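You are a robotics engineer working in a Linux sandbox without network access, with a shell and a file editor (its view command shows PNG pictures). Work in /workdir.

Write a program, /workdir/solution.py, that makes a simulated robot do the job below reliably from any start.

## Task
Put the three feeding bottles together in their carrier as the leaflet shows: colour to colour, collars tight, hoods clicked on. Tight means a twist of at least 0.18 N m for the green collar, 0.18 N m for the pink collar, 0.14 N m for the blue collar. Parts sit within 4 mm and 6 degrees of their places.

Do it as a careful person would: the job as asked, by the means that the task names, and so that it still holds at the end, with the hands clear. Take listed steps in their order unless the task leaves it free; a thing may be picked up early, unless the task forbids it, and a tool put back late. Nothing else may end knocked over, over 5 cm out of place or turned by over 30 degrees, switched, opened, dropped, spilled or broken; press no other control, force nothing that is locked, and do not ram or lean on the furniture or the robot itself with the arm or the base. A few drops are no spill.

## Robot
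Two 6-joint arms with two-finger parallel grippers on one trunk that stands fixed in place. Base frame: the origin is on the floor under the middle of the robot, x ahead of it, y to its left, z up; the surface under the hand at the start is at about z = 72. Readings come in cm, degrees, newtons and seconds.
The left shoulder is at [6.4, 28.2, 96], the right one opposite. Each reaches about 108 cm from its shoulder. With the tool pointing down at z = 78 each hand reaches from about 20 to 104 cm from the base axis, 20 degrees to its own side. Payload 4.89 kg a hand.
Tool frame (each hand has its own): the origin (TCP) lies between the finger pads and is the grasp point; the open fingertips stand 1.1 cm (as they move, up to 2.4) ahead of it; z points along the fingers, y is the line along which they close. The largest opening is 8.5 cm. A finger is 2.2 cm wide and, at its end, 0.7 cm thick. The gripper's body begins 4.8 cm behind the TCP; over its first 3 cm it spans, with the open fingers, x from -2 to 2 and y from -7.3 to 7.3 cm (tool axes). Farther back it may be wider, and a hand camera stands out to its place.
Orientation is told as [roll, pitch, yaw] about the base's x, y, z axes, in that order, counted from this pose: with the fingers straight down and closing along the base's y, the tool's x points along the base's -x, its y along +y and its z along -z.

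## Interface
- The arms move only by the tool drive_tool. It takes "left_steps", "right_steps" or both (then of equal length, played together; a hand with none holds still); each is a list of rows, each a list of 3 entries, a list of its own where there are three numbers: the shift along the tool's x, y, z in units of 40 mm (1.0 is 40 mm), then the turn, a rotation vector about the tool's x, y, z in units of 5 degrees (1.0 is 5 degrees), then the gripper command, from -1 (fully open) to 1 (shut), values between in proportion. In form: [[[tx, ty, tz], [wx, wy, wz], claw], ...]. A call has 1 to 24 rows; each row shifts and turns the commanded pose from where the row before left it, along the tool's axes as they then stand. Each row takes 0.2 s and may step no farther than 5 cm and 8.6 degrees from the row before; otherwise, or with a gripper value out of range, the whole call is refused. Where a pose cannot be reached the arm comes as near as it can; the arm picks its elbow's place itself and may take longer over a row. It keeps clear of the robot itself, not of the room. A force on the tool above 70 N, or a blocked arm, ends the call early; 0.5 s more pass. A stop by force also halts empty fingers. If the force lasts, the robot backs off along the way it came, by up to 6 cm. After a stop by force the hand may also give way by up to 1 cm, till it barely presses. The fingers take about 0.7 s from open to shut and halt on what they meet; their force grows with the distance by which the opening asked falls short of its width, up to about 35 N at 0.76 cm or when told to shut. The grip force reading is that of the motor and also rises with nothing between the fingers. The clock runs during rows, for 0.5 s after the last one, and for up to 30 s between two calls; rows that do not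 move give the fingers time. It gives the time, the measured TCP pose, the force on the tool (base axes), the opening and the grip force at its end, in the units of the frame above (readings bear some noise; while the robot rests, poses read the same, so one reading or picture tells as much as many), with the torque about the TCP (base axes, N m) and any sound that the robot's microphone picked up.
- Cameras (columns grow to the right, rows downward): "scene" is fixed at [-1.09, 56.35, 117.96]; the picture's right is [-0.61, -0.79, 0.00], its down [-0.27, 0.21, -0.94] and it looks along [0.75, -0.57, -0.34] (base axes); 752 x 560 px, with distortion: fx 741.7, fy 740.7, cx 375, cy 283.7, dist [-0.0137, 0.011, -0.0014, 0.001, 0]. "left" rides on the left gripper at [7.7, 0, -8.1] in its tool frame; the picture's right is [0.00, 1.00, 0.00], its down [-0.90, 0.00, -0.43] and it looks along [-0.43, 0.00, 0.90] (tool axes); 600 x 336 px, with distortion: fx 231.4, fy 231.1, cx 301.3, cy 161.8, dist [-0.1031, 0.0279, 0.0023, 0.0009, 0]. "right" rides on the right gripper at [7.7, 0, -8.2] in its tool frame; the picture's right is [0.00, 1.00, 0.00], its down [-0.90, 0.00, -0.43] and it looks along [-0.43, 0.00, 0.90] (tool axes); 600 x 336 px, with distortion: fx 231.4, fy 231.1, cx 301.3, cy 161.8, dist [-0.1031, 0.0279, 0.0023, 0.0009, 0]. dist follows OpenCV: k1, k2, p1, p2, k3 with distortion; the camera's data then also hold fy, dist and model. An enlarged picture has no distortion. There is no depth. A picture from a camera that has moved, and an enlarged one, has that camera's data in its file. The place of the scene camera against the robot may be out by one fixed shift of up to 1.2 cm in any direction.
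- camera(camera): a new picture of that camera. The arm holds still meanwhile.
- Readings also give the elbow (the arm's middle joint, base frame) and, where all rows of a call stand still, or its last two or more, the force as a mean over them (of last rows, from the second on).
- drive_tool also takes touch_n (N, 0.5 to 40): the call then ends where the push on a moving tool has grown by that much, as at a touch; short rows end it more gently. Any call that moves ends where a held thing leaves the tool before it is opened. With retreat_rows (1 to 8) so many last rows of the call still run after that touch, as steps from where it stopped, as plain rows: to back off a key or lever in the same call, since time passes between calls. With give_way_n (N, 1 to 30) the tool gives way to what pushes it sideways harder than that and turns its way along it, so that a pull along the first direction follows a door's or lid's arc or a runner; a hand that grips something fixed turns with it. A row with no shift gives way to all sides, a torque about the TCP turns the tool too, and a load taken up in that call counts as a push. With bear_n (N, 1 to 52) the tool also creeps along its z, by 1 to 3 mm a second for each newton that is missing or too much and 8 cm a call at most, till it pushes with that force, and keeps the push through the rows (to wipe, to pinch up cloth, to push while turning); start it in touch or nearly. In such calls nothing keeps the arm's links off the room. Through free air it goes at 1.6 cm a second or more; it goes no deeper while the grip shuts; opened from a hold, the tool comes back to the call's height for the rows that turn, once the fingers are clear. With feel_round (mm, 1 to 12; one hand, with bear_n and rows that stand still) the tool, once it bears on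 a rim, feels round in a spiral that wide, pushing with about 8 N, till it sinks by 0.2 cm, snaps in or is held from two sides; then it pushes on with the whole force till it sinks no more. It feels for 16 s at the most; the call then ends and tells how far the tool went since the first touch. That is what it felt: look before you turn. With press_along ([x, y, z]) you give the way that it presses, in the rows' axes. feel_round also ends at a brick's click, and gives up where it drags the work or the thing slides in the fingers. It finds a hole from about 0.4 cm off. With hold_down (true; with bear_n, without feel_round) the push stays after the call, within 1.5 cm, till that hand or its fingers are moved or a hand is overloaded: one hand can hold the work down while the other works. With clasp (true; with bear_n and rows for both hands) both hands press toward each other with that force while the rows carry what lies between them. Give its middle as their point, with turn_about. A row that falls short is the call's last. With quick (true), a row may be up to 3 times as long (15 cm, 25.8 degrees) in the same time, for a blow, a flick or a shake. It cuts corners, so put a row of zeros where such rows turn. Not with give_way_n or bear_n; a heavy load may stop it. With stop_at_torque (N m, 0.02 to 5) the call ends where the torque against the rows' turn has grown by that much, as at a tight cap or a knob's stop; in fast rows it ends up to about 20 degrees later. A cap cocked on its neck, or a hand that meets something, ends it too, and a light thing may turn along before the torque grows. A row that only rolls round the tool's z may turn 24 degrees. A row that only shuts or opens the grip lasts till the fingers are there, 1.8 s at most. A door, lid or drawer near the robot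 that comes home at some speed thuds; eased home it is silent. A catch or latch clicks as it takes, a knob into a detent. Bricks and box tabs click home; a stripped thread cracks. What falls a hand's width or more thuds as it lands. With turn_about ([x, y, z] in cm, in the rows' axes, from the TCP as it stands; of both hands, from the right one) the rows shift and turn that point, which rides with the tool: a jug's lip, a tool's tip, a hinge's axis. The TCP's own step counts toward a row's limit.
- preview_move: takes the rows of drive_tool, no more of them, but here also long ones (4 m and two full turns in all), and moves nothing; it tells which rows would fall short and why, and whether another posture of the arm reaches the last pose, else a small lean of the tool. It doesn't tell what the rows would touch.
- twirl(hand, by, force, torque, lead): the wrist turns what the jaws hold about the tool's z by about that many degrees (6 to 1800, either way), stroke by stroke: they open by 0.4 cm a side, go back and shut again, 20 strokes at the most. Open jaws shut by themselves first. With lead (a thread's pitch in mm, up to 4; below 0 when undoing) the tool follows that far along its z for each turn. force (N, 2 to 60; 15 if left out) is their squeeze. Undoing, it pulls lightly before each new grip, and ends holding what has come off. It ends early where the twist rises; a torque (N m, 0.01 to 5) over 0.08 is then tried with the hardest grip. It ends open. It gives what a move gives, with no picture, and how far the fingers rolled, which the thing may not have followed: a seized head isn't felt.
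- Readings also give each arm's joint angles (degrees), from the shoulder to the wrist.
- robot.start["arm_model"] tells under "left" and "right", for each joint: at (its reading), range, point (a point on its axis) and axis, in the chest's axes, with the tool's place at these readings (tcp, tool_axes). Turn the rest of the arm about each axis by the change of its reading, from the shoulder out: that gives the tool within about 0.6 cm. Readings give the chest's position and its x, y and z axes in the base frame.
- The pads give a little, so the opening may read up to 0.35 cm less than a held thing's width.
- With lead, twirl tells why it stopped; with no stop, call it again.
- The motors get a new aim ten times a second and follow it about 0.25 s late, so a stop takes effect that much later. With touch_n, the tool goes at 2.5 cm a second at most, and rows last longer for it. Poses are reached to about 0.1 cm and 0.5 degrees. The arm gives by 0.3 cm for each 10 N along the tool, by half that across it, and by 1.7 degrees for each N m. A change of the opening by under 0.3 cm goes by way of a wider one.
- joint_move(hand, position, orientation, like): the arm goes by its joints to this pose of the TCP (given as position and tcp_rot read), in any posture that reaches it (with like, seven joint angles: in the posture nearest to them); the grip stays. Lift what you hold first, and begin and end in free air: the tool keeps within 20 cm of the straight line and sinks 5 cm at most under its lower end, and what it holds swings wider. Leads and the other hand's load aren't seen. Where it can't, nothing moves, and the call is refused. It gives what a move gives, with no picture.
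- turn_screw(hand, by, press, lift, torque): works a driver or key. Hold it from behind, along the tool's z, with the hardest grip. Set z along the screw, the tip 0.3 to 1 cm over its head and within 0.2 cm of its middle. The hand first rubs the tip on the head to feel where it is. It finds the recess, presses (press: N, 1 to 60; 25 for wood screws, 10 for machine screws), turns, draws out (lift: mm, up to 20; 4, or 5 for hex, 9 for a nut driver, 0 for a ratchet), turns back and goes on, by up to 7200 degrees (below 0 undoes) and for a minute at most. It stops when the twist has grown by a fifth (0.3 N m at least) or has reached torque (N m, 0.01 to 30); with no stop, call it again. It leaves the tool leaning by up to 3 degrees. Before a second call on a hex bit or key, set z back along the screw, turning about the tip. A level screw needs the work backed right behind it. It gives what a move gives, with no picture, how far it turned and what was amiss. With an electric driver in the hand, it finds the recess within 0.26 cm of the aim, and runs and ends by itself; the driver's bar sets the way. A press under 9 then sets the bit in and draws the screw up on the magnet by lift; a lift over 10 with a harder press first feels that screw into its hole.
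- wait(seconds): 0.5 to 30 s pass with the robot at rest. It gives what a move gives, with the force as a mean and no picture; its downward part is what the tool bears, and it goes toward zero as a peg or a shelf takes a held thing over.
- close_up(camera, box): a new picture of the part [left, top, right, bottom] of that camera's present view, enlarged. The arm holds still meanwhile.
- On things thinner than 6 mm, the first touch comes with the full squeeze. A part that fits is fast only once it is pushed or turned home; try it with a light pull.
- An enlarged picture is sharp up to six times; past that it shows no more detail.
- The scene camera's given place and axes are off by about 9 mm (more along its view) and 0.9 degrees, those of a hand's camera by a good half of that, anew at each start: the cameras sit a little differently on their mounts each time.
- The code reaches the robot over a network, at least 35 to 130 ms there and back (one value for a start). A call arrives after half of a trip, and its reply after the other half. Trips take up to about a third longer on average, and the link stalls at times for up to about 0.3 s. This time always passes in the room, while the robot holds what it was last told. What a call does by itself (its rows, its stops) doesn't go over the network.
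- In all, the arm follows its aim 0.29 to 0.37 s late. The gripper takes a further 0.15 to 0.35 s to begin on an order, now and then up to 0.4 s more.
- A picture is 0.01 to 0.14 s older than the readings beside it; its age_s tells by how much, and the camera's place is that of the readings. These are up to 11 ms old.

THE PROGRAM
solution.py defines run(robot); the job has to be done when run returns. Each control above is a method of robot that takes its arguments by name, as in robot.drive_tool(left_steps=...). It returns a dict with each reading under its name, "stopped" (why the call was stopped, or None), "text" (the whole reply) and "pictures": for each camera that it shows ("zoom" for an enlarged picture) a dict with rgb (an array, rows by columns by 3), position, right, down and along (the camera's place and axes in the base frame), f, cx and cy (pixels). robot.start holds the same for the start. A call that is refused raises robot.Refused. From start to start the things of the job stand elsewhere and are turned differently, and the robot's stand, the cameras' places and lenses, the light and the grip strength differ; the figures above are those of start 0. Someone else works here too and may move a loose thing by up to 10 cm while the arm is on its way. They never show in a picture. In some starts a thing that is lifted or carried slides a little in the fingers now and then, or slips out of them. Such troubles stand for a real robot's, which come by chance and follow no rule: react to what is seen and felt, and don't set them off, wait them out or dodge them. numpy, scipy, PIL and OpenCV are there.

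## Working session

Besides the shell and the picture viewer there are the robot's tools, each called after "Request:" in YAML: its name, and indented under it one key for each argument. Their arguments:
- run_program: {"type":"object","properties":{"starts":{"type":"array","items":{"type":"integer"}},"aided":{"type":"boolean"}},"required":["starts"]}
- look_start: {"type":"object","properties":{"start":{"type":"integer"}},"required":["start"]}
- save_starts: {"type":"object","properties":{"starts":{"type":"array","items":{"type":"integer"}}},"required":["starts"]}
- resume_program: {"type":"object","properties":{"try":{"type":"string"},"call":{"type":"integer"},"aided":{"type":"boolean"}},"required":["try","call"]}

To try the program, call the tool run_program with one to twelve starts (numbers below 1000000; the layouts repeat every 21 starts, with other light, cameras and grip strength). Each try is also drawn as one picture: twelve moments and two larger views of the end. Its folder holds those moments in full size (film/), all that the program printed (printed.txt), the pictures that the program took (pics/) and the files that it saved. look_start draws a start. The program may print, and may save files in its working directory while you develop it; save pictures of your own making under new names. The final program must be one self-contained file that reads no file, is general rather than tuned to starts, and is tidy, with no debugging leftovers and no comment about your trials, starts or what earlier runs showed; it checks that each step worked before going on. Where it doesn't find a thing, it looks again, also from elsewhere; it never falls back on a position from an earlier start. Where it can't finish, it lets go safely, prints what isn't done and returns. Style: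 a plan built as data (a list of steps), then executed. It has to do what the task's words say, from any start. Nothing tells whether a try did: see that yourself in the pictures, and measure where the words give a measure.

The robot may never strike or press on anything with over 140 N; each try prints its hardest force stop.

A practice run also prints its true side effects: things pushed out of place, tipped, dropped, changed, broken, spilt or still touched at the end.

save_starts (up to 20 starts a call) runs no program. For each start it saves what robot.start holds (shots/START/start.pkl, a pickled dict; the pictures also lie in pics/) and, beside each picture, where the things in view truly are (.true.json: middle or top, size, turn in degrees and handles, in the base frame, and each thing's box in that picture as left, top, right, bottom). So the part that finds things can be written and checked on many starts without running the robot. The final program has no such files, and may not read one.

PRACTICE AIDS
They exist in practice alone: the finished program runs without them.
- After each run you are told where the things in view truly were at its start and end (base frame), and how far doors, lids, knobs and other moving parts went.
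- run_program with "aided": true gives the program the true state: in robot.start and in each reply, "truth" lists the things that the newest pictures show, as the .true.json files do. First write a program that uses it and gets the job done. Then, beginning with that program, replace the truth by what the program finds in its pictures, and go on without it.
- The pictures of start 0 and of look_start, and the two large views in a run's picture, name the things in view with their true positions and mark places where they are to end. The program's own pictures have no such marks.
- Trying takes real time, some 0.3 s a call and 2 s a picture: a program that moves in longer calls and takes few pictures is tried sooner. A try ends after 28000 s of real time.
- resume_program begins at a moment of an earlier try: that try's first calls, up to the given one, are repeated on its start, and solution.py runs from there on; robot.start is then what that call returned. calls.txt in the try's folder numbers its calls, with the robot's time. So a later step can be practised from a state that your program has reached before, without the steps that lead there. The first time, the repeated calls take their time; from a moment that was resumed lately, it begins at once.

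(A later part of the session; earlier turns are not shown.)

```bash
cd /workdir && cat src/d_*.py src/e_*.py src/f_*.py
```

```text
# ---------------------------------------------------------------- the robot's body

OPEN = 8.5
SIDE = {"left": 1, "right": -1}
CAMERA = Pose(np.array([7.69, 0.0, -8.12]), turn([0, 1, 0], -25.5) @ turn(UP, 90))


def fingertip(gap):
    """How far the fingertips stand ahead of the TCP."""
    return np.sqrt(5.715 ** 2 - (3.73 - (OPEN - gap) / 2) ** 2) - 3.23


def balls(corner, edges, radius, spacing):
    """Balls (x, y, z, radius) that fill the box spanned by the edges from the corner."""
    points = np.array([corner], float)
    for edge in np.array(edges, float):
        shares = np.linspace(0, 1, int(np.ceil(np.linalg.norm(edge) / spacing)) + 1)
        points = (points[:, None] + shares[:, None] * edge).reshape(-1, 3)
    return np.c_[points, np.full(len(points), radius)]


@cache
def gripper(gap):
    """The gripper's pieces in the tool frame, each as balls. The first four are the fingers, the last
    four the pieces behind the camera."""
    half, tip = gap / 2, fingertip(gap)
    joint, elbow = np.array([0, half + 0.8, tip - 4.3]), np.array([0, half + 2.6, tip - 5.0])
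    knuckle = np.array([0, *(np.interp(gap, [1.2, 5.2, 8.5], path) for path in ([5.8, 6.2, 6.6], [-6.6, -7.7, -8.7]))])
    root, motor = np.array([0, 1.3, -7.7]), np.array([0, 3.1, -8.4])

    def link(a, b, width):
        return balls(a - [width, 0, 0], [b - a, (2 * width, 0, 0)], 0.65, 0.9)

    finger = [balls((-0.85, half + 0.36, tip - 0.3), [(1.7, 0, 0), (0, 0, -3.2)], 0.36, 0.6),
              balls((-0.7, half + 0.9, tip - 1.05), [(1.4, 0, 0), (0, 0, -2.7)], 0.5, 0.7),
              link(joint, root, 1.3), link(joint, elbow, 0.8), link(elbow, knuckle, 0.8), link(knuckle, motor, 0.8)]
    return [piece * [1, side, 1, 1] for piece in finger for side in (1, -1)] + [
        balls((-1.0, -1.8, -5.7), [(2.0, 0, 0), (0, 3.6, 0)], 0.95, 1.0),
        balls((0, -2.4, -8.0), [(0, 4.8, 0)], 2.1, 1.6),
        balls((-4.5, -0.6, -9.1), [(0, 1.2, 0), (0, 0, -2.2)], 1.0, 1.2),
        balls((7.4, -1.5, -9.0), [(1.7, 0, 0), (0, 3.0, 0), (0, 0, -1.7)], 1.0, 1.7),
        balls((3.8, 0, -12.0), [(3.2, 0, 1.4)], 1.6, 1.6),
        balls((0, 0, -12.2), [(0, 0, -12.0)], 4.2, 3.0)]


@dataclass
class Posture:
    """How an arm stands at a tool pose. spare is how many degrees are left until a joint is at its end or
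    the arm meets itself; lower and upper are the arm below and above the elbow, as balls."""
    roll: float
    spare: float
    lower: np.ndarray
    upper: np.ndarray


def arm_plane(hand, at, pointing):
    """The shoulder, the wrist, the normal of the arm's plane, and the axis of the second wrist joint."""
    shoulder, wrist = np.array([6.0, 42.0 * SIDE[hand], 96.0]), at - 24.2 * pointing
    out = np.hypot(*(wrist - shoulder)[:2])
    normal = heading(bearing(wrist - shoulder) + SIDE[hand] * np.degrees(np.arcsin(13.4 / max(out, 13.4))) + 90)
    return shoulder, wrist, normal, unit(np.cross(pointing, normal))


def posture(hand, pose):
    shoulder, wrist, normal, axis = arm_plane(hand, pose.at, pose.axes[:, 2])
    forward, bend = np.cross(normal, UP), wrist - 10.0 * axis
    out, rise = (bend - shoulder) @ forward, (bend - shoulder)[2]
    cosine = (out ** 2 + rise ** 2 - 42.5 ** 2 - 39.2 ** 2) / (2 * 42.5 * 39.2)
    fold = np.arccos(np.clip(cosine, -1, 1))
    lift = np.arctan2(out, rise) - np.arctan2(39.2 * np.sin(fold), 42.5 + 39.2 * np.cos(fold))
    pitch = np.degrees(lift + fold + np.arctan2(axis[2], axis @ forward))
    roll = np.degrees(np.arctan2(axis @ pose.axes[:, 1], -axis @ pose.axes[:, 0]))
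    swing = angle_between(pose.axes[:, 2], SIDE[hand] * normal)
    spare = min(175 - abs(roll), np.degrees(fold) - 15, 158 - np.degrees(fold), 273 - pitch, 388 - pitch - np.degrees(fold),
                pitch + 66, 95 + np.degrees(lift), swing - 35, 170 - swing, np.hypot(*(wrist - shoulder)[:2]) - 18)
    elbow = shoulder + 42.5 * (np.sin(lift) * forward + np.cos(lift) * UP)
    offset = SIDE[hand] * 13.4 * normal
    lower = [balls(wrist + 2 * axis, [-14.5 * axis], 4.8, 3.7), balls(bend, [offset], 4.8, 3.7),
             balls(bend + offset, [elbow - bend - offset], 7.5, 6.0)]
    upper = [balls(shoulder - offset, [elbow - shoulder], 6.5, 6.0),
             *(balls(joint, [-1.5 * offset], 6.5, 6.0) for joint in (shoulder, elbow))]
    return Posture(roll, spare, np.concatenate(lower), np.concatenate(upper))


def glide(hand, start, goal, step=4.5, degrees=7.5):
    """Poses from just after start up to goal, along a straight line and within the wrist's roll."""
    rolls = [posture(hand, pose).roll for pose in (start, goal)]
    count = int(np.ceil(max(apart(start.at, goal.at) / step, 1e-3)))
    while True:
        poses = [start]
        for share in np.arange(1, count + 1) / count:
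            at = start.at + share * (goal.at - start.at)
            pointing = unit(start.axes[:, 2] + share * (goal.axes[:, 2] - start.axes[:, 2]))
            x = turn(pointing, rolls[0] + share * (rolls[1] - rolls[0])) @ -arm_plane(hand, at, pointing)[3]
            poses.append(Pose(at, np.array([x, np.cross(pointing, x), pointing]).T))
        turns = Rotation.from_matrix([a.axes.T @ b.axes for a, b in zip(poses, poses[1:])]).magnitude()
        if np.degrees(turns.max()) <= degrees or count > 200:
            return poses[1:]
        count = int(np.ceil(count * np.degrees(turns.max()) / degrees))


def skin(load):
    """What the fingers hold, as a list of no or one piece."""
    return [np.pad(load.surface(1.0), ((0, 0), (0, 1)))] if load else []


def placed(pose, spheres):
    return np.c_[pose.place(spheres[:, :3]), spheres[:, 3]]


def hull(hand, pose, gap, load=None):
    """The gripper, the arm up to the elbow and what the fingers hold, as balls in the base frame."""
    return np.r_[placed(pose, np.concatenate(gripper(round(gap, 1)) + skin(load))), posture(hand, pose).lower]


def body(hand, pose, gap, load=None):
    """The hull with the upper arm."""
    return np.r_[hull(hand, pose, gap, load), posture(hand, pose).upper]


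def distance_between(first, second):
    """The least distance between two sets of balls."""
    return (cdist(first[:, :3], second[:, :3]) - first[:, 3:] - second[:, 3]).min()


def camera_pose(eye, target, yaw):
    """The tool pose whose camera looks from eye at target, with the fingers on the side of the heading yaw."""
    along = unit(target - eye)
    right = unit(heading(yaw + 90) - along * (heading(yaw + 90) @ along))
    axes = np.array([right, np.cross(along, right), along]).T @ CAMERA.axes.T
    return Pose(eye - axes @ CAMERA.at, axes)


# ---------------------------------------------------------------- moving

TOOL_DOWN = np.diag([-1.0, 1.0, -1.0])
PARKED = {hand: Pose(np.array([42.0, 55.0 * SIDE[hand], 106.0]), TOOL_DOWN) for hand in HANDS}
ROOMY = 2.5
GROUND = ("table", "board")


class World:
    """What is known of the things on the table."""

    def __init__(self):
        self.table = 72.0
        self.carrier = self.board = None
        self.fixed, self.loose, self.mounted = [], [], {}

    def things(self):
        always = [block("trunk", (-23, -25, 0), (13, 25, 115)), block("table", (0, -120, 60), (150, 120, self.table))]
        carrier = self.carrier.things() if self.carrier else []
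        return [*always, *self.fixed, *carrier, *self.loose, *self.mounted.values()]

    def stack(self, colour):
        """The cup of that colour and what is in it."""
        return [self.carrier.cups[colour]] + [part for (_, place), part in self.mounted.items() if place == colour]

    def distances(self, spheres):
        """The distance of the spheres from each thing that is near them."""
        points, radii, things = spheres[:, :3], spheres[:, 3], self.things()
        near = cdist([thing.middle for thing in things], points) - radii < [[thing.size + ROOMY] for thing in things]
        return {thing: (thing.distance(points[close]) - radii[close]).min()
                for thing, close in zip(things, near) if close.any()}

    def room(self, spheres):
        return min(ROOMY + 0.5, *self.distances(spheres).values())

    def ground(self, points):
        """The height of the board or the table under the points."""
        over = np.all(np.abs(self.board.pose.local(points)[..., :2]) < self.board.extent[:2] / 2, axis=-1)
        return np.where(over, self.board.pose.at[2], self.table)

    def lowest(self, part):
        """The point of the part that is nearest to the ground under it."""
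        points = part.surface(0.4)
        return points[np.argmin(points[:, 2] - self.ground(points))]

    def perched(self, part):
        """Whether the part is on something other than the table and the board."""
        point = self.lowest(part)
        return point[2] > self.ground(point) + 0.35

    def loose_top(self):
        """The height under which a loose thing may stand anywhere."""
        return max([part.surface()[:, 2].max() for part in self.loose], default=self.table)


class Arm:
    """One arm: its readings, the pose and opening last asked of it, and what it holds (in the tool frame)."""

    def __init__(self, name, start):
        self.name, self.mount, self.lens, self.load = name, Mount(), start["pictures"][name], None
        self.read(start)
        self.aim, self.asked, self.grip, self.way_out = self.pose, OPEN, None, 0.0

    def read(self, reply):
        turned = Rotation.from_euler("xyz", reply[f"{self.name}_tcp_rot"], degrees=True).as_matrix()
        self.pose = Pose(np.array(reply[f"{self.name}_position"], float), turned @ TOOL_DOWN)
        self.gap, self.moment = reply[f"{self.name}_finger_gap"], np.array(reply[f"{self.name}_moment"])

    def holds(self):
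        """Whether something keeps the fingers from the opening asked."""
        return self.gap > self.asked + 0.17

    def hull(self, pose):
        return hull(self.name, pose, max(self.gap, self.asked), self.load)

    def body(self):
        return body(self.name, self.pose, max(self.gap, self.asked), self.load)


class Rig:
    """The robot's arms and cameras."""

    def __init__(self, robot, world):
        self.robot, self.world = robot, world
        self.arms = [Arm(hand, robot.start) for hand in HANDS]
        self.heard = ""

    def other(self, arm):
        return self.arms[1 - self.arms.index(arm)]

    def drive(self, arm, aims, preview=False, **options):
        """Plays the aims, one to a row; each is a pose or an opening. Tells whether the move was stopped."""
        for first in range(0, len(aims), 24):
            rows = []
            for aim in aims[first:first + 24]:
                pose, arm.asked = (aim, arm.asked) if isinstance(aim, Pose) else (arm.aim, float(np.clip(aim, 0, OPEN)))
                twist = Rotation.from_matrix(arm.aim.axes.T @ pose.axes).as_rotvec(degrees=True)
                rows.append([(arm.aim.local(pose.at) / 4).tolist(), (twist / 5).round(9).tolist(), 1 - 2 * arm.asked / OPEN])
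                arm.aim = pose
            steps = {f"{arm.name}_steps": rows}
            if preview and "fall short" in self.robot.preview_move(**steps)["text"]:
                raise Trouble(f"the {arm.name} hand's way is out of reach")
            reply = self.robot.drive_tool(**steps, **options)
            self.heard += " ".join(line for line in reply["text"].splitlines() if line.startswith("heard"))
            for each in self.arms:
                each.read(reply)
            if reply["stopped"]:
                arm.aim = arm.pose
            for each in self.arms:
                if each.load and not each.holds():
                    name, each.load = each.load.name, None
                    raise Changed(f"the {name} has left the fingers")
            if reply["stopped"]:
                return True
        return False

    def feel_in(self, arm, force):
        """Presses the load down, feeling round for the way in."""
        self.drive(arm, [arm.aim] * 3, bear_n=force, feel_round=3, press_along=(-UP @ arm.aim.axes).tolist())
        arm.aim = arm.pose

    def shift(self, arm, goal, step=2.0, rest=1, **options):
        """Goes straight to the goal and rests there for some rows. Tells whether the move was stopped."""
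        return self.drive(arm, glide(arm.name, arm.aim, goal, step) + [goal] * rest, **options)

    def settle(self, arm, goal, tolerance=0.06):
        """Takes out what is left between the tool, which is in free air, and the goal."""
        for _ in range(3):
            if apart(arm.pose.at, goal.at) < tolerance and np.abs(arm.pose.axes - goal.axes).max() < tolerance / 6:
                return
            arm.aim = arm.pose
            if self.shift(arm, goal):
                raise Trouble(f"the {arm.name} hand was stopped")

    def room(self, arm, poses):
        """The least distance of the arm, at these poses, from the things and from the other arm."""
        if min(posture(arm.name, pose).spare for pose in poses) < 0:
            return -np.inf
        hulls, other = [arm.hull(pose) for pose in poses], self.other(arm).body()
        return min(self.world.room(np.concatenate(hulls)), *(distance_between(each, other) for each in hulls))

    def route(self, arm, goal):
        """The lowest free way to the goal (up, across and down), or None."""
        ends = (arm.aim, goal)
        wanted = [min(self.room(arm, [end]) - 0.3, ROOMY - 1) for end in ends]
        floor = self.world.loose_top() + 1 if apart(goal.at[:2], arm.aim.at[:2]) > 5 else self.world.table
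        ways = []
        for height in np.arange(min(end.at[2] for end in ends), 122, 3.0):
            above = [end.shifted(UP * max(height - end.at[2], 0)) for end in ends]
            legs = [glide(arm.name, a, b) for a, b in zip((ends[0], *above), (*above, goal))]
            crossing = above[:1] + legs[1]
            lowest = min((spheres[:, 2] - spheres[:, 3]).min() for spheres in map(arm.hull, crossing))
            rooms = np.array([self.room(arm, poses) for poses in (legs[0], crossing, legs[2])])
            path = [pose for leg, rise in zip(legs, (above[0].at[2] - ends[0].at[2], 1, above[1].at[2] - goal.at[2]))
                    if rise > 0 for pose in leg + leg[-1:]]
            if lowest >= floor and np.all(rooms >= [wanted[0], ROOMY, wanted[1]]):
                return path
            if rooms.min() >= max(min(0.2, *wanted), -1.0):
                ways.append((rooms.min() + rooms[1] + min(lowest - floor, 0) / 4, path))
        return max(ways, key=lambda way: way[0], default=(0, None))[1]

    def travel(self, arm, goal, gap=None, alone=True):
        """Goes to the goal through free air, if need be by way of its parking place. If alone, the other
        arm is parked first."""
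        if alone:
            self.park(self.other(arm))
        if gap is not None:
            arm.asked = gap
        route = self.route(arm, goal)
        if route is None and goal is not PARKED[arm.name]:
            self.travel(arm, PARKED[arm.name], alone=False)
            route = self.route(arm, goal)
        if route is None:
            raise Trouble(f"the {arm.name} hand has no free way")
        if self.drive(arm, route + [goal], preview=True):
            raise Changed(f"the {arm.name} hand was stopped on its way")
        self.settle(arm, goal, 0.5)
        if apart(arm.pose.at, goal.at) > 1:
            raise Trouble(f"the {arm.name} hand fell short")

    def park(self, arm):
        """Takes the arm out of the way; the other one goes first if it hems this one in."""
        if apart(arm.aim.at, PARKED[arm.name].at) > 1:
            for each in [arm] if self.route(arm, PARKED[arm.name]) else [self.other(arm), arm]:
                self.travel(each, PARKED[each.name], alone=False)

    def view_from(self, arm, eye, target, yaw):
        """Takes the camera to eye or, failing that, to the nearest free place toward the robot or higher up."""
        for back, rise in sorted(product(range(0, 25, 4), range(0, 17, 4)), key=sum):
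            goal = camera_pose(eye + [-back, 0, rise], target, yaw)
            if self.world.room(arm.hull(goal)) >= ROOMY and posture(arm.name, goal).spare > 10:
                return self.travel(arm, goal)
        raise Trouble(f"the {arm.name} camera has no place to look from")

    def look(self, arm, target=None, radius=None, at_load=False):
        """A picture from the arm's camera; with a target, enlarged to show that radius about it."""
        if target is None:
            picture = self.robot.camera(camera=arm.name)["pictures"][arm.name]
        else:
            whole = View(arm.lens, arm.mount, arm.pose)
            half = whole.size / 2 * np.clip(2 * radius / whole.pixel_size(target) / whole.size[1], 1 / 6, 1)
            middle = np.clip(whole.project(target), half, whole.size - half)
            box = np.r_[middle - half, middle + half].astype(int).tolist()
            picture = self.robot.close_up(camera=arm.name, box=box)["pictures"]["zoom"]
        pieces = [placed(each.pose, piece) for each in self.arms if apart(each.pose.at, arm.pose.at) < 45
                  for piece in gripper(round(each.gap, 1))[:-4 if each is arm else None]
                  + skin(None if at_load else each.load)]
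        return View(picture, arm.mount, arm.pose, pieces)


# ---------------------------------------------------------------- finding the fixtures

def level_grid(low, high, z, cell):
    x, y = np.meshgrid(np.arange(low[0], high[0], cell), np.arange(low[1], high[1], cell), indexing="ij")
    return np.stack([x, y, np.full_like(x, z)], -1)


def peaks(score, count, width):
    """The indices of the highest local maxima."""
    found = np.argwhere(score == ndimage.maximum_filter(score, width))
    return [tuple(index) for index in found[np.argsort(-score[tuple(found.T)])[:count]]]


def spot_carrier(view, table):
    """Where the carrier may stand, by the rows of three colour marks in the picture."""
    grid = level_grid((20, -60), (105, 60), table + Carrier.RISE, 0.3)
    colours, seen = view.sample(grid), view.shows(grid)
    marks = {}
    for colour in COLOURS:
        tint = colours @ np.array(TINTS[colour], np.float32)
        contrast = cv2.GaussianBlur(tint, None, 1.5) - cv2.morphologyEx(tint, cv2.MORPH_OPEN, np.ones((11, 11)))
        contrast = np.where(seen, cv2.GaussianBlur(contrast, None, 1.5), 0)
        marks[colour] = [grid[index] for index in peaks(contrast, 15, 9) if contrast[index] > 0.15]
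    for order in permutations(COLOURS):
        for first, middle, last in product(*(marks[colour] for colour in order)):
            if abs(apart(first, last) - 2 * Carrier.PITCH) < 1.3 and apart(middle, (first + last) / 2) < 0.7:
                axes = turn(UP, bearing(first - last) - 90)
                yield Carrier(Pose((first + middle + last) / 3 + Carrier.MARKS * axes[:, 0], axes), order)


def fit_carrier(carrier, views, reaches, others=(), mounts=(), table=None):
    """The carrier moved to lie on its edges in the views, and how well it does. The mounts given are
    calibrated along with it; its height then follows the pictures too, starting from the table's."""
    score = 0.0
    for reach in reaches:
        cups = list(carrier.cups.values())
        features = carrier.dots + (cups if reach < 0.6 else [])
        edges = [Edges(feature, view, reach, [thing for thing in (*cups, *others) if thing is not feature])
                 for view in views for feature in features if view.shows(feature.foot[None])[0]]
        edges, slopes = [e for e in edges if e.count > 8], []
        if not edges:
            return carrier, 0.0
        for e in edges:
            camera = -np.c_[e.normals @ e.view.axes, np.cross(e.points - e.view.eye, e.normals) @ e.view.axes]
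            slopes.append(np.column_stack([e.normals, np.cross(e.points - carrier.pose.at, e.normals) @ UP]
                                          + [camera * (mount is e.view.mount) for mount in mounts]))
        tolerances = np.r_[50, 50, 0.3 if mounts else 1e-3, 5, [0.5, 0.5, 0.5, 0.01, 0.01, 0.01] * len(mounts)]
        wrong = np.concatenate([[0, 0, carrier.pose.at[2] - table - Carrier.RISE if mounts else 0, 0]]
                               + [np.r_[mount.shift, mount.turn] for mount in mounts])
        change, score = best_change(edges, slopes, tolerances, np.diag(tolerances ** -2.0), -wrong / tolerances ** 2,
                                    search=False, widths=(6, 4, 2, 1) if reach > 0.4 else (2, 1.5, 1))
        axes = turn(UP, np.degrees(change[3])) @ carrier.pose.axes
        carrier = replace(carrier, pose=Pose(carrier.pose.at + change[:3], axes))
        for mount, step in zip(mounts, change[4:].reshape(-1, 6)):
            mount.shift, mount.turn = mount.shift + step[:3], mount.turn + step[3:]
        for view in views:
            view.update()
    return carrier, score


def find_carrier(views, table):
    """The carrier as the clearest of the views shows it, or None. In doubt, its marks face the robot."""
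    found = [fit_carrier(guess, [view], (1.0, 0.6)) for view in views for guess in spot_carrier(view, table)
             if view.shows(np.array([cup.middle for cup in guess.cups.values()])).all()]
    carrier, score = max(found, key=lambda each: each[1] + 0.05 * each[0].pose.axes[0, 0], default=(None, 0))
    return carrier if score > 0.45 else None


def fit_slab(slab, views, reaches):
    """The slab slid and turned on the table to lie on its edges in the views, and how well it does."""
    for reach in reaches:
        edges = [e for e in (Edges(slab, view, reach) for view in views) if e.count > 4]
        if not edges:
            return slab, 0.0
        slopes = [np.c_[e.normals[:, :2], np.cross(e.points - slab.pose.at, e.normals) @ UP] for e in edges]
        change, score = best_change(edges, slopes, np.array([0.5, 0.5, 0.015]) * reach, np.zeros((3, 3)))
        pose = slab.pose.turned(turn(UP, np.degrees(change[2])), slab.pose.at).shifted([*change[:2], 0])
        slab = replace(slab, pose=pose)
    return slab, score


def find_pegs(views, board):
    """The three pegs, at whichever end of the board they show."""
    ends = [[Part("peg", "grey", board.pose.place([-9 * end, y * end, 0])) for y in (17, 24.5, 32)] for end in (1, -1)]
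    return max(ends, key=lambda pegs: sum(fit(peg, views, (0.5,), lean=0).score for peg in pegs))


def find_board(views, carrier):
    """The draining board that the carrier stands on. Its grey tells the cameras' colour cast."""
    guess = Slab("board", "slate", Pose(carrier.pose.place([-6.0, 0, -0.6]), carrier.pose.axes), np.array([30.0, 74.0, 1.0]))
    board = fit_slab(guess, views, (8, 3, 1.5, 0.8))[0]
    patch = board.pose.place(level_grid((-14, -36), (14, 36), 0, 1.5).reshape(1, -1, 3))
    for mount in {view.mount for view in views}:
        samples = [view.sample(patch)[view.shows(patch)] for view in views if view.mount is mount]
        mount.grey = np.median(np.concatenate(samples), axis=0)
    return board


def find_leaflet(views, carrier):
    """The leaflet, which leans back behind the carrier, with its stand."""
    leaning, extent = carrier.pose.axes @ turn([0, 1, 0], -63.2), np.array([29.7, 42.0, 0.2])
    guesses = [Slab("leaflet", "paper", Pose(carrier.pose.place([x, y, 13.25 - Carrier.RISE]), leaning), extent)
               for x, y in product((19, 27), (-24, -12, 0, 12, 24))]
    face = max((fit_slab(guess, views, (10, 5, 2.5, 1.2)) for guess in guesses), key=lambda each: each[1])[0]
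    return replace(face, extent=face.extent + [0, 0, 17])
```

```bash
cd /workdir && cat src/g_*.py src/h_*.py
```

```text
# ---------------------------------------------------------------- finding the parts

# The tilts, in degrees from upright, at which each kind of part can rest on a level surface.
RESTS = {"bottle": (0, 90), "hood": (0, 94, 180), "collar": (0, 90, 180), "teat": (0, 108, 180), "tube": (0, 79, 180)}


class ColourVolume:
    """How much each place over the table looks like each colour, on average over the views."""
    CELL = 0.5

    def __init__(self, views, low, high, colours, known):
        self.low = np.array(low, float)
        steps = [np.arange(a, b, self.CELL).astype(np.float32) for a, b in zip(low, high)]
        self.points = np.stack(np.meshgrid(*steps, indexing="ij"), -1)
        sums = {colour: np.zeros((2, *self.points.shape[:3]), np.float32) for colour in colours}
        for view in views:
            rows, columns, seen = map(np.array, zip(*map(view.locate, self.points)))
            for colour, (total, count) in sums.items():
                mask, telling = view.coloured(colour)
                for thing in known:
                    if colour == "white" and thing.kind in ("leaflet", "plate", "cup"):
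                        telling = telling & ~view.area(thing.surface())
                counts = seen & telling[rows, columns]
                total += mask[rows, columns] * counts
                count += counts
        self.shares = {colour: total / np.maximum(count + 0.3, min(len(views), 3))
                       for colour, (total, count) in sums.items()}
        for thing in known:
            self.remove(thing)

    def remove(self, thing):
        """Takes out what a known thing accounts for."""
        first, last = (np.maximum((thing.middle + sign * (thing.size + 1) - self.low) / self.CELL, 0).astype(int)
                       for sign in (-1, 1))
        box = tuple(slice(a, b + 1) for a, b in zip(first, last))
        for layer, points in enumerate(self.points[box]):
            taken = thing.distance(points) < (0.2 if thing.kind in GROUND else 0.6)
            for share in self.shares.values():
                share[box][layer][taken] = 0

    def guesses(self, kind, colour, world, count, perched=False):
        """The poses in which a part would best be filled with its colour: a few at each of that many
        places. They rest on the ground or, if perched, are at any height and tilt."""
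        share = self.shares[colour]
        if perched:
            middles, tilts, step = self.points[ndimage.maximum_filter(share > 0.5, 3)], range(0, 181, 30), 30
        else:
            middles, tilts, step = self.points[ndimage.maximum_filter(share.max(axis=2) > 0.5, 7), 0], RESTS[kind], 15
        found, ground = [], world.ground(middles)
        for tilt in tilts if len(middles) else ():
            for direction in range(0, 360, step if 0 < tilt < 180 else 360):
                axis = turn(heading(direction), tilt) @ UP
                part = Part(kind, colour, -axis * SOLIDS[kind].height / 2, axis)
                points = part.surface(0.8)
                if not perched:
                    middles[:, 2] = ground - points[:, 2].min()
                points = points[np.linspace(0, len(points) - 1, 40).astype(int)] * [0.85, 0.85, 1]
                index = np.rint((middles[:, None] + points - self.low) / self.CELL).astype(int)
                fill = share.ravel()[np.ravel_multi_index(index.T, share.shape, mode="clip")].mean(axis=0)
                for _ in range(count):
                    best = np.argmax(fill)
                    found.append(replace(part, foot=part.foot + middles[best], score=fill[best] + 0.1 * (tilt == 0)))
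                    fill[np.linalg.norm(middles - middles[best], axis=1) < 2.5] = 0
        places = []
        for part in sorted(found, key=lambda part: -part.score):
            place = next((place for place in places if apart(place[0].middle, part.middle) < part.size + 0.5), None)
            if place is None:
                places.append([part])
            elif len(place) < 4 and all(part.axis @ other.axis < 0.75 for other in place):
                place.append(part)
        return [part for place in places[:count] for part in place if part.score > max(0.3, 0.6 * place[0].score)]


def filled(part, views, things):
    """How much of what the views show of the part has its colour."""
    points, others = part.surface(0.8), neighbours(part, things)
    points = part.at((points - part.foot) @ part.axis[:, None]) * 0.2 + points * 0.8
    shares = []
    for view in views:
        rows, columns, seen = view.locate(points)
        for other in others:
            seen[seen] = ~other.hides(points[seen], view.eye)
        shares.append(view.coloured(part.colour)[0][rows[seen], columns[seen]])
    shares = np.concatenate(shares)
    return shares.mean() if len(shares) else 0.0


def evident(part, views, things):
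    """Whether the views show the part there, by its colour or by its edges."""
    return filled(part, views, things) > 0.3 or fit(part, views, (0.2,), things, lean=0).score > 0.35


def fit_loose(guess, views, world, things, reaches=(1.2, 0.7, 0.4), lean=14):
    """A loose part fitted to the views, and scored by its edges and its colour. A guess that rests on
    the ground stays on it."""
    def resting(part):
        point = world.lowest(part)
        return [(UP, point, world.ground(point), 0.1)]

    things, prior = neighbours(guess, things), None if world.perched(guess) else resting
    part = fit(guess, views, reaches, things, lean, prior)
    points, upright = part.surface(), UP * np.sign(part.axis[2])
    if prior and abs(part.axis[2]) > 0.97 and np.ptp(world.ground(points[points[:, 2] < points[:, 2].min() + 1.5])) == 0:
        standing = replace(part, foot=part.middle - upright * part.solid.height / 2, axis=upright)
        part = fit(standing, views, reaches[-2:], things, 0, prior)
    return replace(part, score=part.score * filled(part, views, things))


def detect(wanted, views, world, seats, area, least):
    """Finds the wanted (kind, colour) pairs that are in the area, whose corners are given from the board's middle.
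    Large kinds come first; of each, first those that plainly rest on the ground, then, down to the least score,
    those that may be perched on something, such as on one of the seats."""
    corners, top = world.board.pose.at[:2] + area, max(part.middle[2] + 7 for part in seats)
    volume = ColourVolume(views, [*corners.min(axis=0), world.table + 0.25], [*corners.max(axis=0), top],
                          {colour for _, colour in wanted}, world.things())
    found, missing = [], Counter(wanted)

    def merit(part):
        inverted = (part.tilt > 135) * (0.1 if 180 in RESTS[part.kind] else 0.3)
        return part.score * (1 - inverted - 0.15 * world.perched(part))

    for kinds, perched in product((("bottle",), ("hood", "collar"), ("teat", "tube")), (False, True)):
        guesses = []
        for (kind, colour), count in missing.items():
            if kind in kinds and count:
                guesses += volume.guesses(kind, colour, world, 1 + 2 * count)
                if perched:
                    guesses += volume.guesses(kind, colour, world, 1 + count, perched)
                    guesses += [replace(seat, colour=colour) for seat in seats if seat.kind == kind]
        fits = [fit_loose(guess, views, world, world.things() + found) for guess in guesses]
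        for part in sorted(fits, key=merit, reverse=True):
            surface, known = part.surface(), world.loose + found
            if (missing[part.kind, part.colour] and merit(part) > (least if perched else 0.42)
                    and all(apart(other.middle, part.middle) > 2.8 for other in known)
                    and all(thing.distance(surface).min() > -0.45 for thing in known + list(world.mounted.values()))):
                missing[part.kind, part.colour] -= 1
                found.append(part)
                volume.remove(part)
    return found


# ---------------------------------------------------------------- planning how to hold things

AMPLE, HOVER, LIFT = 1.5, 6.0, 4.0


@dataclass(frozen=True)
class Grip:
    """A way to hold a part: its width there, the band of its height that the pads take, and how much
    narrower an opening is asked. The part's axis lies no farther than bite within the pads' edges.
    Held so, it may have to be let go as much as drop over its seat."""
    width: float
    low: float
    high: float
    squeeze: float = 1.3
    bite: float = 1.1
    cost: float = 0.0
    drop: float = 0.0

    @property
    def wide(self):
        return self.width + 1.4

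    @property
    def tight(self):
        return max(self.width - self.squeeze, 0.0)

    def pose(self, part, side, lean):
        """The tool pose that closes along side and leans by that many degrees from the part's axis."""
        side = unit(side - part.axis * (part.axis @ side))
        pointing = turn(side, lean) @ -part.axis
        axes = np.array([np.cross(side, pointing), side, pointing]).T
        far_edge, sign = (self.low, 1) if abs(lean) <= 90 else (self.high, -1)
        back = sign * part.axis @ axes
        inward = np.array([np.copysign(1, back[0]), 0, -1])
        inset = inward * np.minimum(self.bite, (self.high - self.low) / 4 / (np.abs(back) + 1e-6))
        far_corner = np.array([-1.1 * inward[0], 0, fingertip(self.width)])
        return Pose(part.at(far_edge + sign * inset @ back) - axes @ (far_corner + inset), axes)

    def shallower(self):
        return replace(self, bite=self.bite / 2, cost=self.cost + 2)

    def agrees(self, gap):
        return -min(0.55, self.squeeze - 0.17) < gap - self.width < 0.3


# The vent tubes are brittle, so they are squeezed gently. The grips near a foot serve only to move a part elsewhere.
GRIPS = {"bottle": [Grip(5.2, 5.5, 8.5), Grip(5.2, 4.0, 8.5, cost=0.1),
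                    Grip(5.2, 2.2, 5.2, cost=0.4), Grip(5.2, 0.5, 3.5, cost=0.8)],
         "tube": [Grip(1.7, 7.95, 8.7, squeeze=0.42), Grip(3.6, 6.9, 8.4, squeeze=0.55, cost=0.3, drop=0.8),
                  Grip(0.68, 4.2, 6.4, squeeze=0.42, bite=0.6, cost=0.6),
                  Grip(0.68, 2.8, 5.0, squeeze=0.42, bite=0.6, cost=0.9)],
         "teat": [Grip(2.5, 0.45, 1.3), Grip(1.15, 2.6, 4.0, cost=0.6)],
         "collar": [Grip(5.04, 0.25, 1.2)],
         "hood": [Grip(5.06, 0.5, 2.4)]}
GRIPS = {kind: grips + [grip.shallower() for grip in grips] for kind, grips in GRIPS.items()}


@dataclass
class Grasp:
    """A grip on a part where it is now."""
    arm: Arm
    part: Part
    grip: Grip
    side: np.ndarray
    lean: float

    @property
    def pose(self):
        return self.grip.pose(self.part, self.side, self.lean)

    @property
    def depth(self):
        """How far the tool has to back for the fingertips to clear the part."""
        return depth(self.pose.relative(self.part))

    def cost(self, world):
        pose, lifted = self.pose, self.pose.shifted(LIFT * UP)
        return crowding(world, self.arm, [(pose, self.grip.width), (lifted, self.grip.width, pose.relative(self.part))] + [
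            (pose.backed(back), self.grip.wide) for back in np.linspace(0, self.depth + HOVER, 5)], self.part)

    def likeness(self, other):
        """From 0, for another arm or grip, up to 2, for the same pose as well."""
        same = self.arm is other.arm and self.grip is other.grip
        return same * (1 + max(np.sum(self.pose.axes * other.pose.axes) - 2, 0) * (apart(self.pose.at, other.pose.at) < 3))


def depth(load):
    return fingertip(2 * load.solid.radius) - load.surface()[:, 2].min() + 1.0


@cache
def parked_beside(hand):
    """The other arm where it is parked, as balls."""
    other = HANDS[1 - HANDS.index(hand)]
    return body(other, PARKED[other], OPEN)


def crowding(world, arm, stands, work):
    """A cost for how near the arm comes to things and to its joints' ends in these (pose, gap[, load])
    stands; infinite where it would touch. It may touch the part that it works on, and come close to
    what is above or below that."""
    spare = min(posture(arm.name, stand[0]).spare for stand in stands)
    if spare < 4:
        return np.inf
    spheres = np.concatenate([hull(arm.name, *stand) for stand in stands])
    across_middle = spheres[spheres[:, 1] * SIDE[arm.name] < 0]
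    if len(across_middle) and distance_between(across_middle, parked_beside(arm.name)) < ROOMY:
        return np.inf
    cost = max(1 - spare / 25, 0) ** 2
    for thing, distance in world.distances(spheres).items():
        if thing is not work:
            margin = 0.35 if thing.kind in GROUND or apart(thing.middle[:2], work.middle[:2]) < 1 else AMPLE
            cost += 2 * max(1 - distance / margin, 0) ** 3 if distance > 0.08 else np.inf
    return cost


def cheapest(options, further_cost):
    """The least total cost among the (cost, option) pairs, and its option or None."""
    least, best = np.inf, None
    for cost, option in sorted(options, key=lambda each: each[0]):
        if cost >= least:
            break
        cost += further_cost(option)
        if cost < least:
            least, best = cost, option
    return least, best


@cache
def nominal_load(kind, grip, lean):
    """The part in the tool frame, or None if the gripper would press on it with more than the pads."""
    part = Part(kind, "grey", np.zeros(3))
    load = grip.pose(part, heading(0), lean).relative(part)
    pieces = gripper(round(grip.width, 1))
    pads, rest = ((load.distance(spheres[:, :3]) - spheres[:, 3]).min()
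                  for spheres in map(np.concatenate, (pieces[:4], pieces[4:])))
    return load if pads > -0.15 and rest > 0.15 else None


def seating(tool, load, seat):
    """The pose next to tool that puts the load on the seat."""
    axes = turn_onto(tool.axes @ load.axis, seat.axis) @ tool.axes
    return Pose(seat.foot - axes @ load.foot, axes)


def plan_seating(world, arm, grip, load, seat):
    """The cost and the tool pose of the best way to put the load on the seat."""
    def cost(pose):
        pose = pose.shifted(grip.drop * UP)
        return crowding(world, arm, [(pose.shifted(rise * UP), grip.width) for rise in (0, 4, 9, 14)]
                        + [(pose.backed(back), grip.wide) for back in (0, 3, 6, 10)], seat)

    first = seating(Pose(seat.foot, TOOL_DOWN), load, seat)
    poses = [first.turned(turn(UP, degrees), seat.middle) for degrees in range(0, 360, 15) if first.axes[2, 2] < 0.02]
    return cheapest([(abs(posture(arm.name, pose).roll) / 900, pose) for pose in poses], cost)


def plan_grasp(world, arms, parts, seats, failed=()):
    """The best grasp on one of the parts with which it can be put on one of the seats, or None. It
    prefers the first seats, and keeps away from the grasps that have failed."""
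    kind = seats[0].kind

    @cache
    def seating_cost(arm, grip, lean):
        load = nominal_load(kind, grip, lean)
        return cheapest(list(enumerate(seats)), lambda seat: plan_seating(world, arm, grip, load, seat)[0])[0]

    def cost(grasp):
        taking = grasp.cost(world) + 0.2 * sum(map(grasp.likeness, failed))
        return taking + seating_cost(grasp.arm, grasp.grip, grasp.lean) if taking < np.inf else taking

    options = []
    for part in parts:
        level = unit(np.cross(part.axis, UP) if part.tilt > 5 else heading(90))
        sides = [turn(part.axis, spin) @ level for spin in np.arange(0, 360, 15 if part.tilt < 45 else 7.5)]
        for side, lean in product(sides, range(-150, 151, 10)):
            steepness = angle_between(turn(side, lean) @ part.axis, UP)
            for grip, arm in product(GRIPS[kind], arms):
                if steepness < 65 and nominal_load(kind, grip, lean):
                    awkward = abs(lean) / 40 + (steepness / 45) ** 2 + apart(part.middle, PARKED[arm.name].at) / 100
                    options.append((grip.cost + awkward, Grasp(arm, part, grip, side, lean)))
    return cheapest(options, cost)[1]


def free_spots(world, part):
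    """Poses in which to put the part down at the roomiest places on the board, the steadiest first.
    A collar does not lie, but is stood on its edge so that it tips upright."""
    places = world.board.pose.place(level_grid((-9, -30), (10, 31), 0, 2).reshape(-1, 3))
    room = np.min([thing.distance(places + 2 * UP) for thing in world.things() if thing.kind not in GROUND], axis=0)
    best = places[np.argmax(room)]
    second = places[np.argmax(room * (np.linalg.norm(places - best, axis=1) > 12))]
    lying = 55 if part.kind == "collar" else RESTS[part.kind][1]
    for tilt, place in product((lying, -lying, 0) if part.kind == "tube" else (0, lying, -lying), (best, second)):
        spot = Part(part.kind, part.colour, np.zeros(3), turn(heading(90), tilt) @ UP)
        yield spot.moved(shift=place - [*spot.middle[:2], spot.surface(0.2)[:, 2].min()])


def plan_lookout(rig, arm, above, base):
    """A pose beside above from which the arm's camera sees base past the load."""
    def hidden(pose):
        pieces = [placed(pose, piece) for piece in gripper(round(arm.gap, 1))[:4] + skin(arm.load)]
        view = View(arm.lens, arm.mount, pose, pieces)
        free = rig.room(arm, [pose, pose.shifted(10 * UP)]) > 1.0
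        return 1 - view.shows(base.outline(view.eye)[0]).mean() if free else np.inf

    shifts = [distance * heading(degrees) + rise * UP
              for distance, degrees, rise in product((3, 6, 9), range(0, 360, 45), (0, 4))]
    return cheapest([(np.linalg.norm(shift) / 40, above.shifted(shift)) for shift in shifts], hidden)[1] or above


def plan_watch(rig, arm, poses, target):
    """A pose from which the other arm's camera sees the target from the side, along the line on which
    this arm's fingers close, while this arm goes through the poses."""
    watcher, side = rig.other(arm), poses[0].axes[:, 1]
    worker = np.concatenate([body(arm.name, pose, arm.grip.wide) for pose in poses])
    points = target + np.arange(-3, 4)[:, None] * UP
    beside = [part for part in rig.world.things() if isinstance(part, Part) and apart(part.middle[:2], target[:2]) > 3]

    def cost(pose):
        if (posture(watcher.name, pose).spare < 8 or rig.world.room(watcher.hull(pose)) < ROOMY
                or distance_between(body(watcher.name, pose, OPEN), worker) < ROOMY or not rig.route(watcher, pose)):
            return np.inf
        return np.any([part.hides(points, pose.place(CAMERA.at)) for part in beside], axis=0).mean()

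    options = []
    for yaw, rise, distance in product(range(0, 360, 15), (15, 25, 40), (26, 33)):
        eye = target + distance * (np.sin(np.radians(rise)) * UP - np.cos(np.radians(rise)) * heading(yaw))
        askew = 1 - abs(heading(yaw) @ side)
        far = distance / 60 + apart(eye, watcher.aim.at) / 150
        options.append((2 * askew + rise / 100 + far, camera_pose(eye, target, yaw)))
    return cheapest(options, cost)[1]


HOLD, TWIST = Grip(5.2, 4.6, 8.5), Grip(5.04, 0.0, 1.2)


def plan_tightening(rig, bottle, collar, failed=()):
    """A grasp that holds the bottle from the side, the grasp on the collar that begins the longest
    stroke beside it, and that stroke's angle; or None."""
    world, yaws = rig.world, np.arange(0, 360, 10)

    @cache
    def twisting(arm):
        """The arm's hull at each yaw at which it is free of the things."""
        poses = [TWIST.pose(collar, heading(yaw), 0) for yaw in yaws]
        stands = [[(pose, TWIST.width), (pose, TWIST.wide), (pose.backed(4), TWIST.wide)] for pose in poses]
        return [hull(arm.name, *stand[1]) if crowding(world, arm, stand, collar) < 2 else None for stand in stands]

    def stroke(hold):
        """The first yaw, and the angle, of the longest clockwise stroke."""
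        holder = body(hold.arm.name, hold.pose, HOLD.width)
        free = [each is not None and distance_between(each, holder) > 0.5 for each in twisting(rig.other(hold.arm))]
        lengths = [np.argmin([free[i - k] for k in range(8)] + [False]) - 1 for i in range(len(yaws))]
        rolls = [abs(posture(rig.other(hold.arm).name, TWIST.pose(collar, heading(yaw), 0)).roll) for yaw in yaws]
        first = np.argmax(np.array(lengths) - np.array(rolls) / 400)
        return yaws[first], 10 * lengths[first]

    def cost(hold):
        stands = [(hold.pose.backed(back), HOLD.wide - 0.3) for back in np.linspace(0, hold.depth + 2, 4)]
        crowded = crowding(world, hold.arm, stands, bottle)
        angle = stroke(hold)[1] if crowded < np.inf else 0
        return crowded + (70 - angle) / 20 + 0.2 * sum(map(hold.likeness, failed)) if angle >= 20 else np.inf

    options = [(abs(abs(lean) - 65) / 50, Grasp(arm, bottle, HOLD, heading(yaw), lean))
               for arm, yaw, lean in product(rig.arms, range(0, 360, 15), (-50, -58, -66, -74, -82, 66, 74, 82, 90))]
    hold = cheapest(options, cost)[1]
    if hold is None:
        return None
    yaw, angle = stroke(hold)
    return hold, Grasp(rig.other(hold.arm), collar, TWIST, heading(yaw), 0), angle
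```

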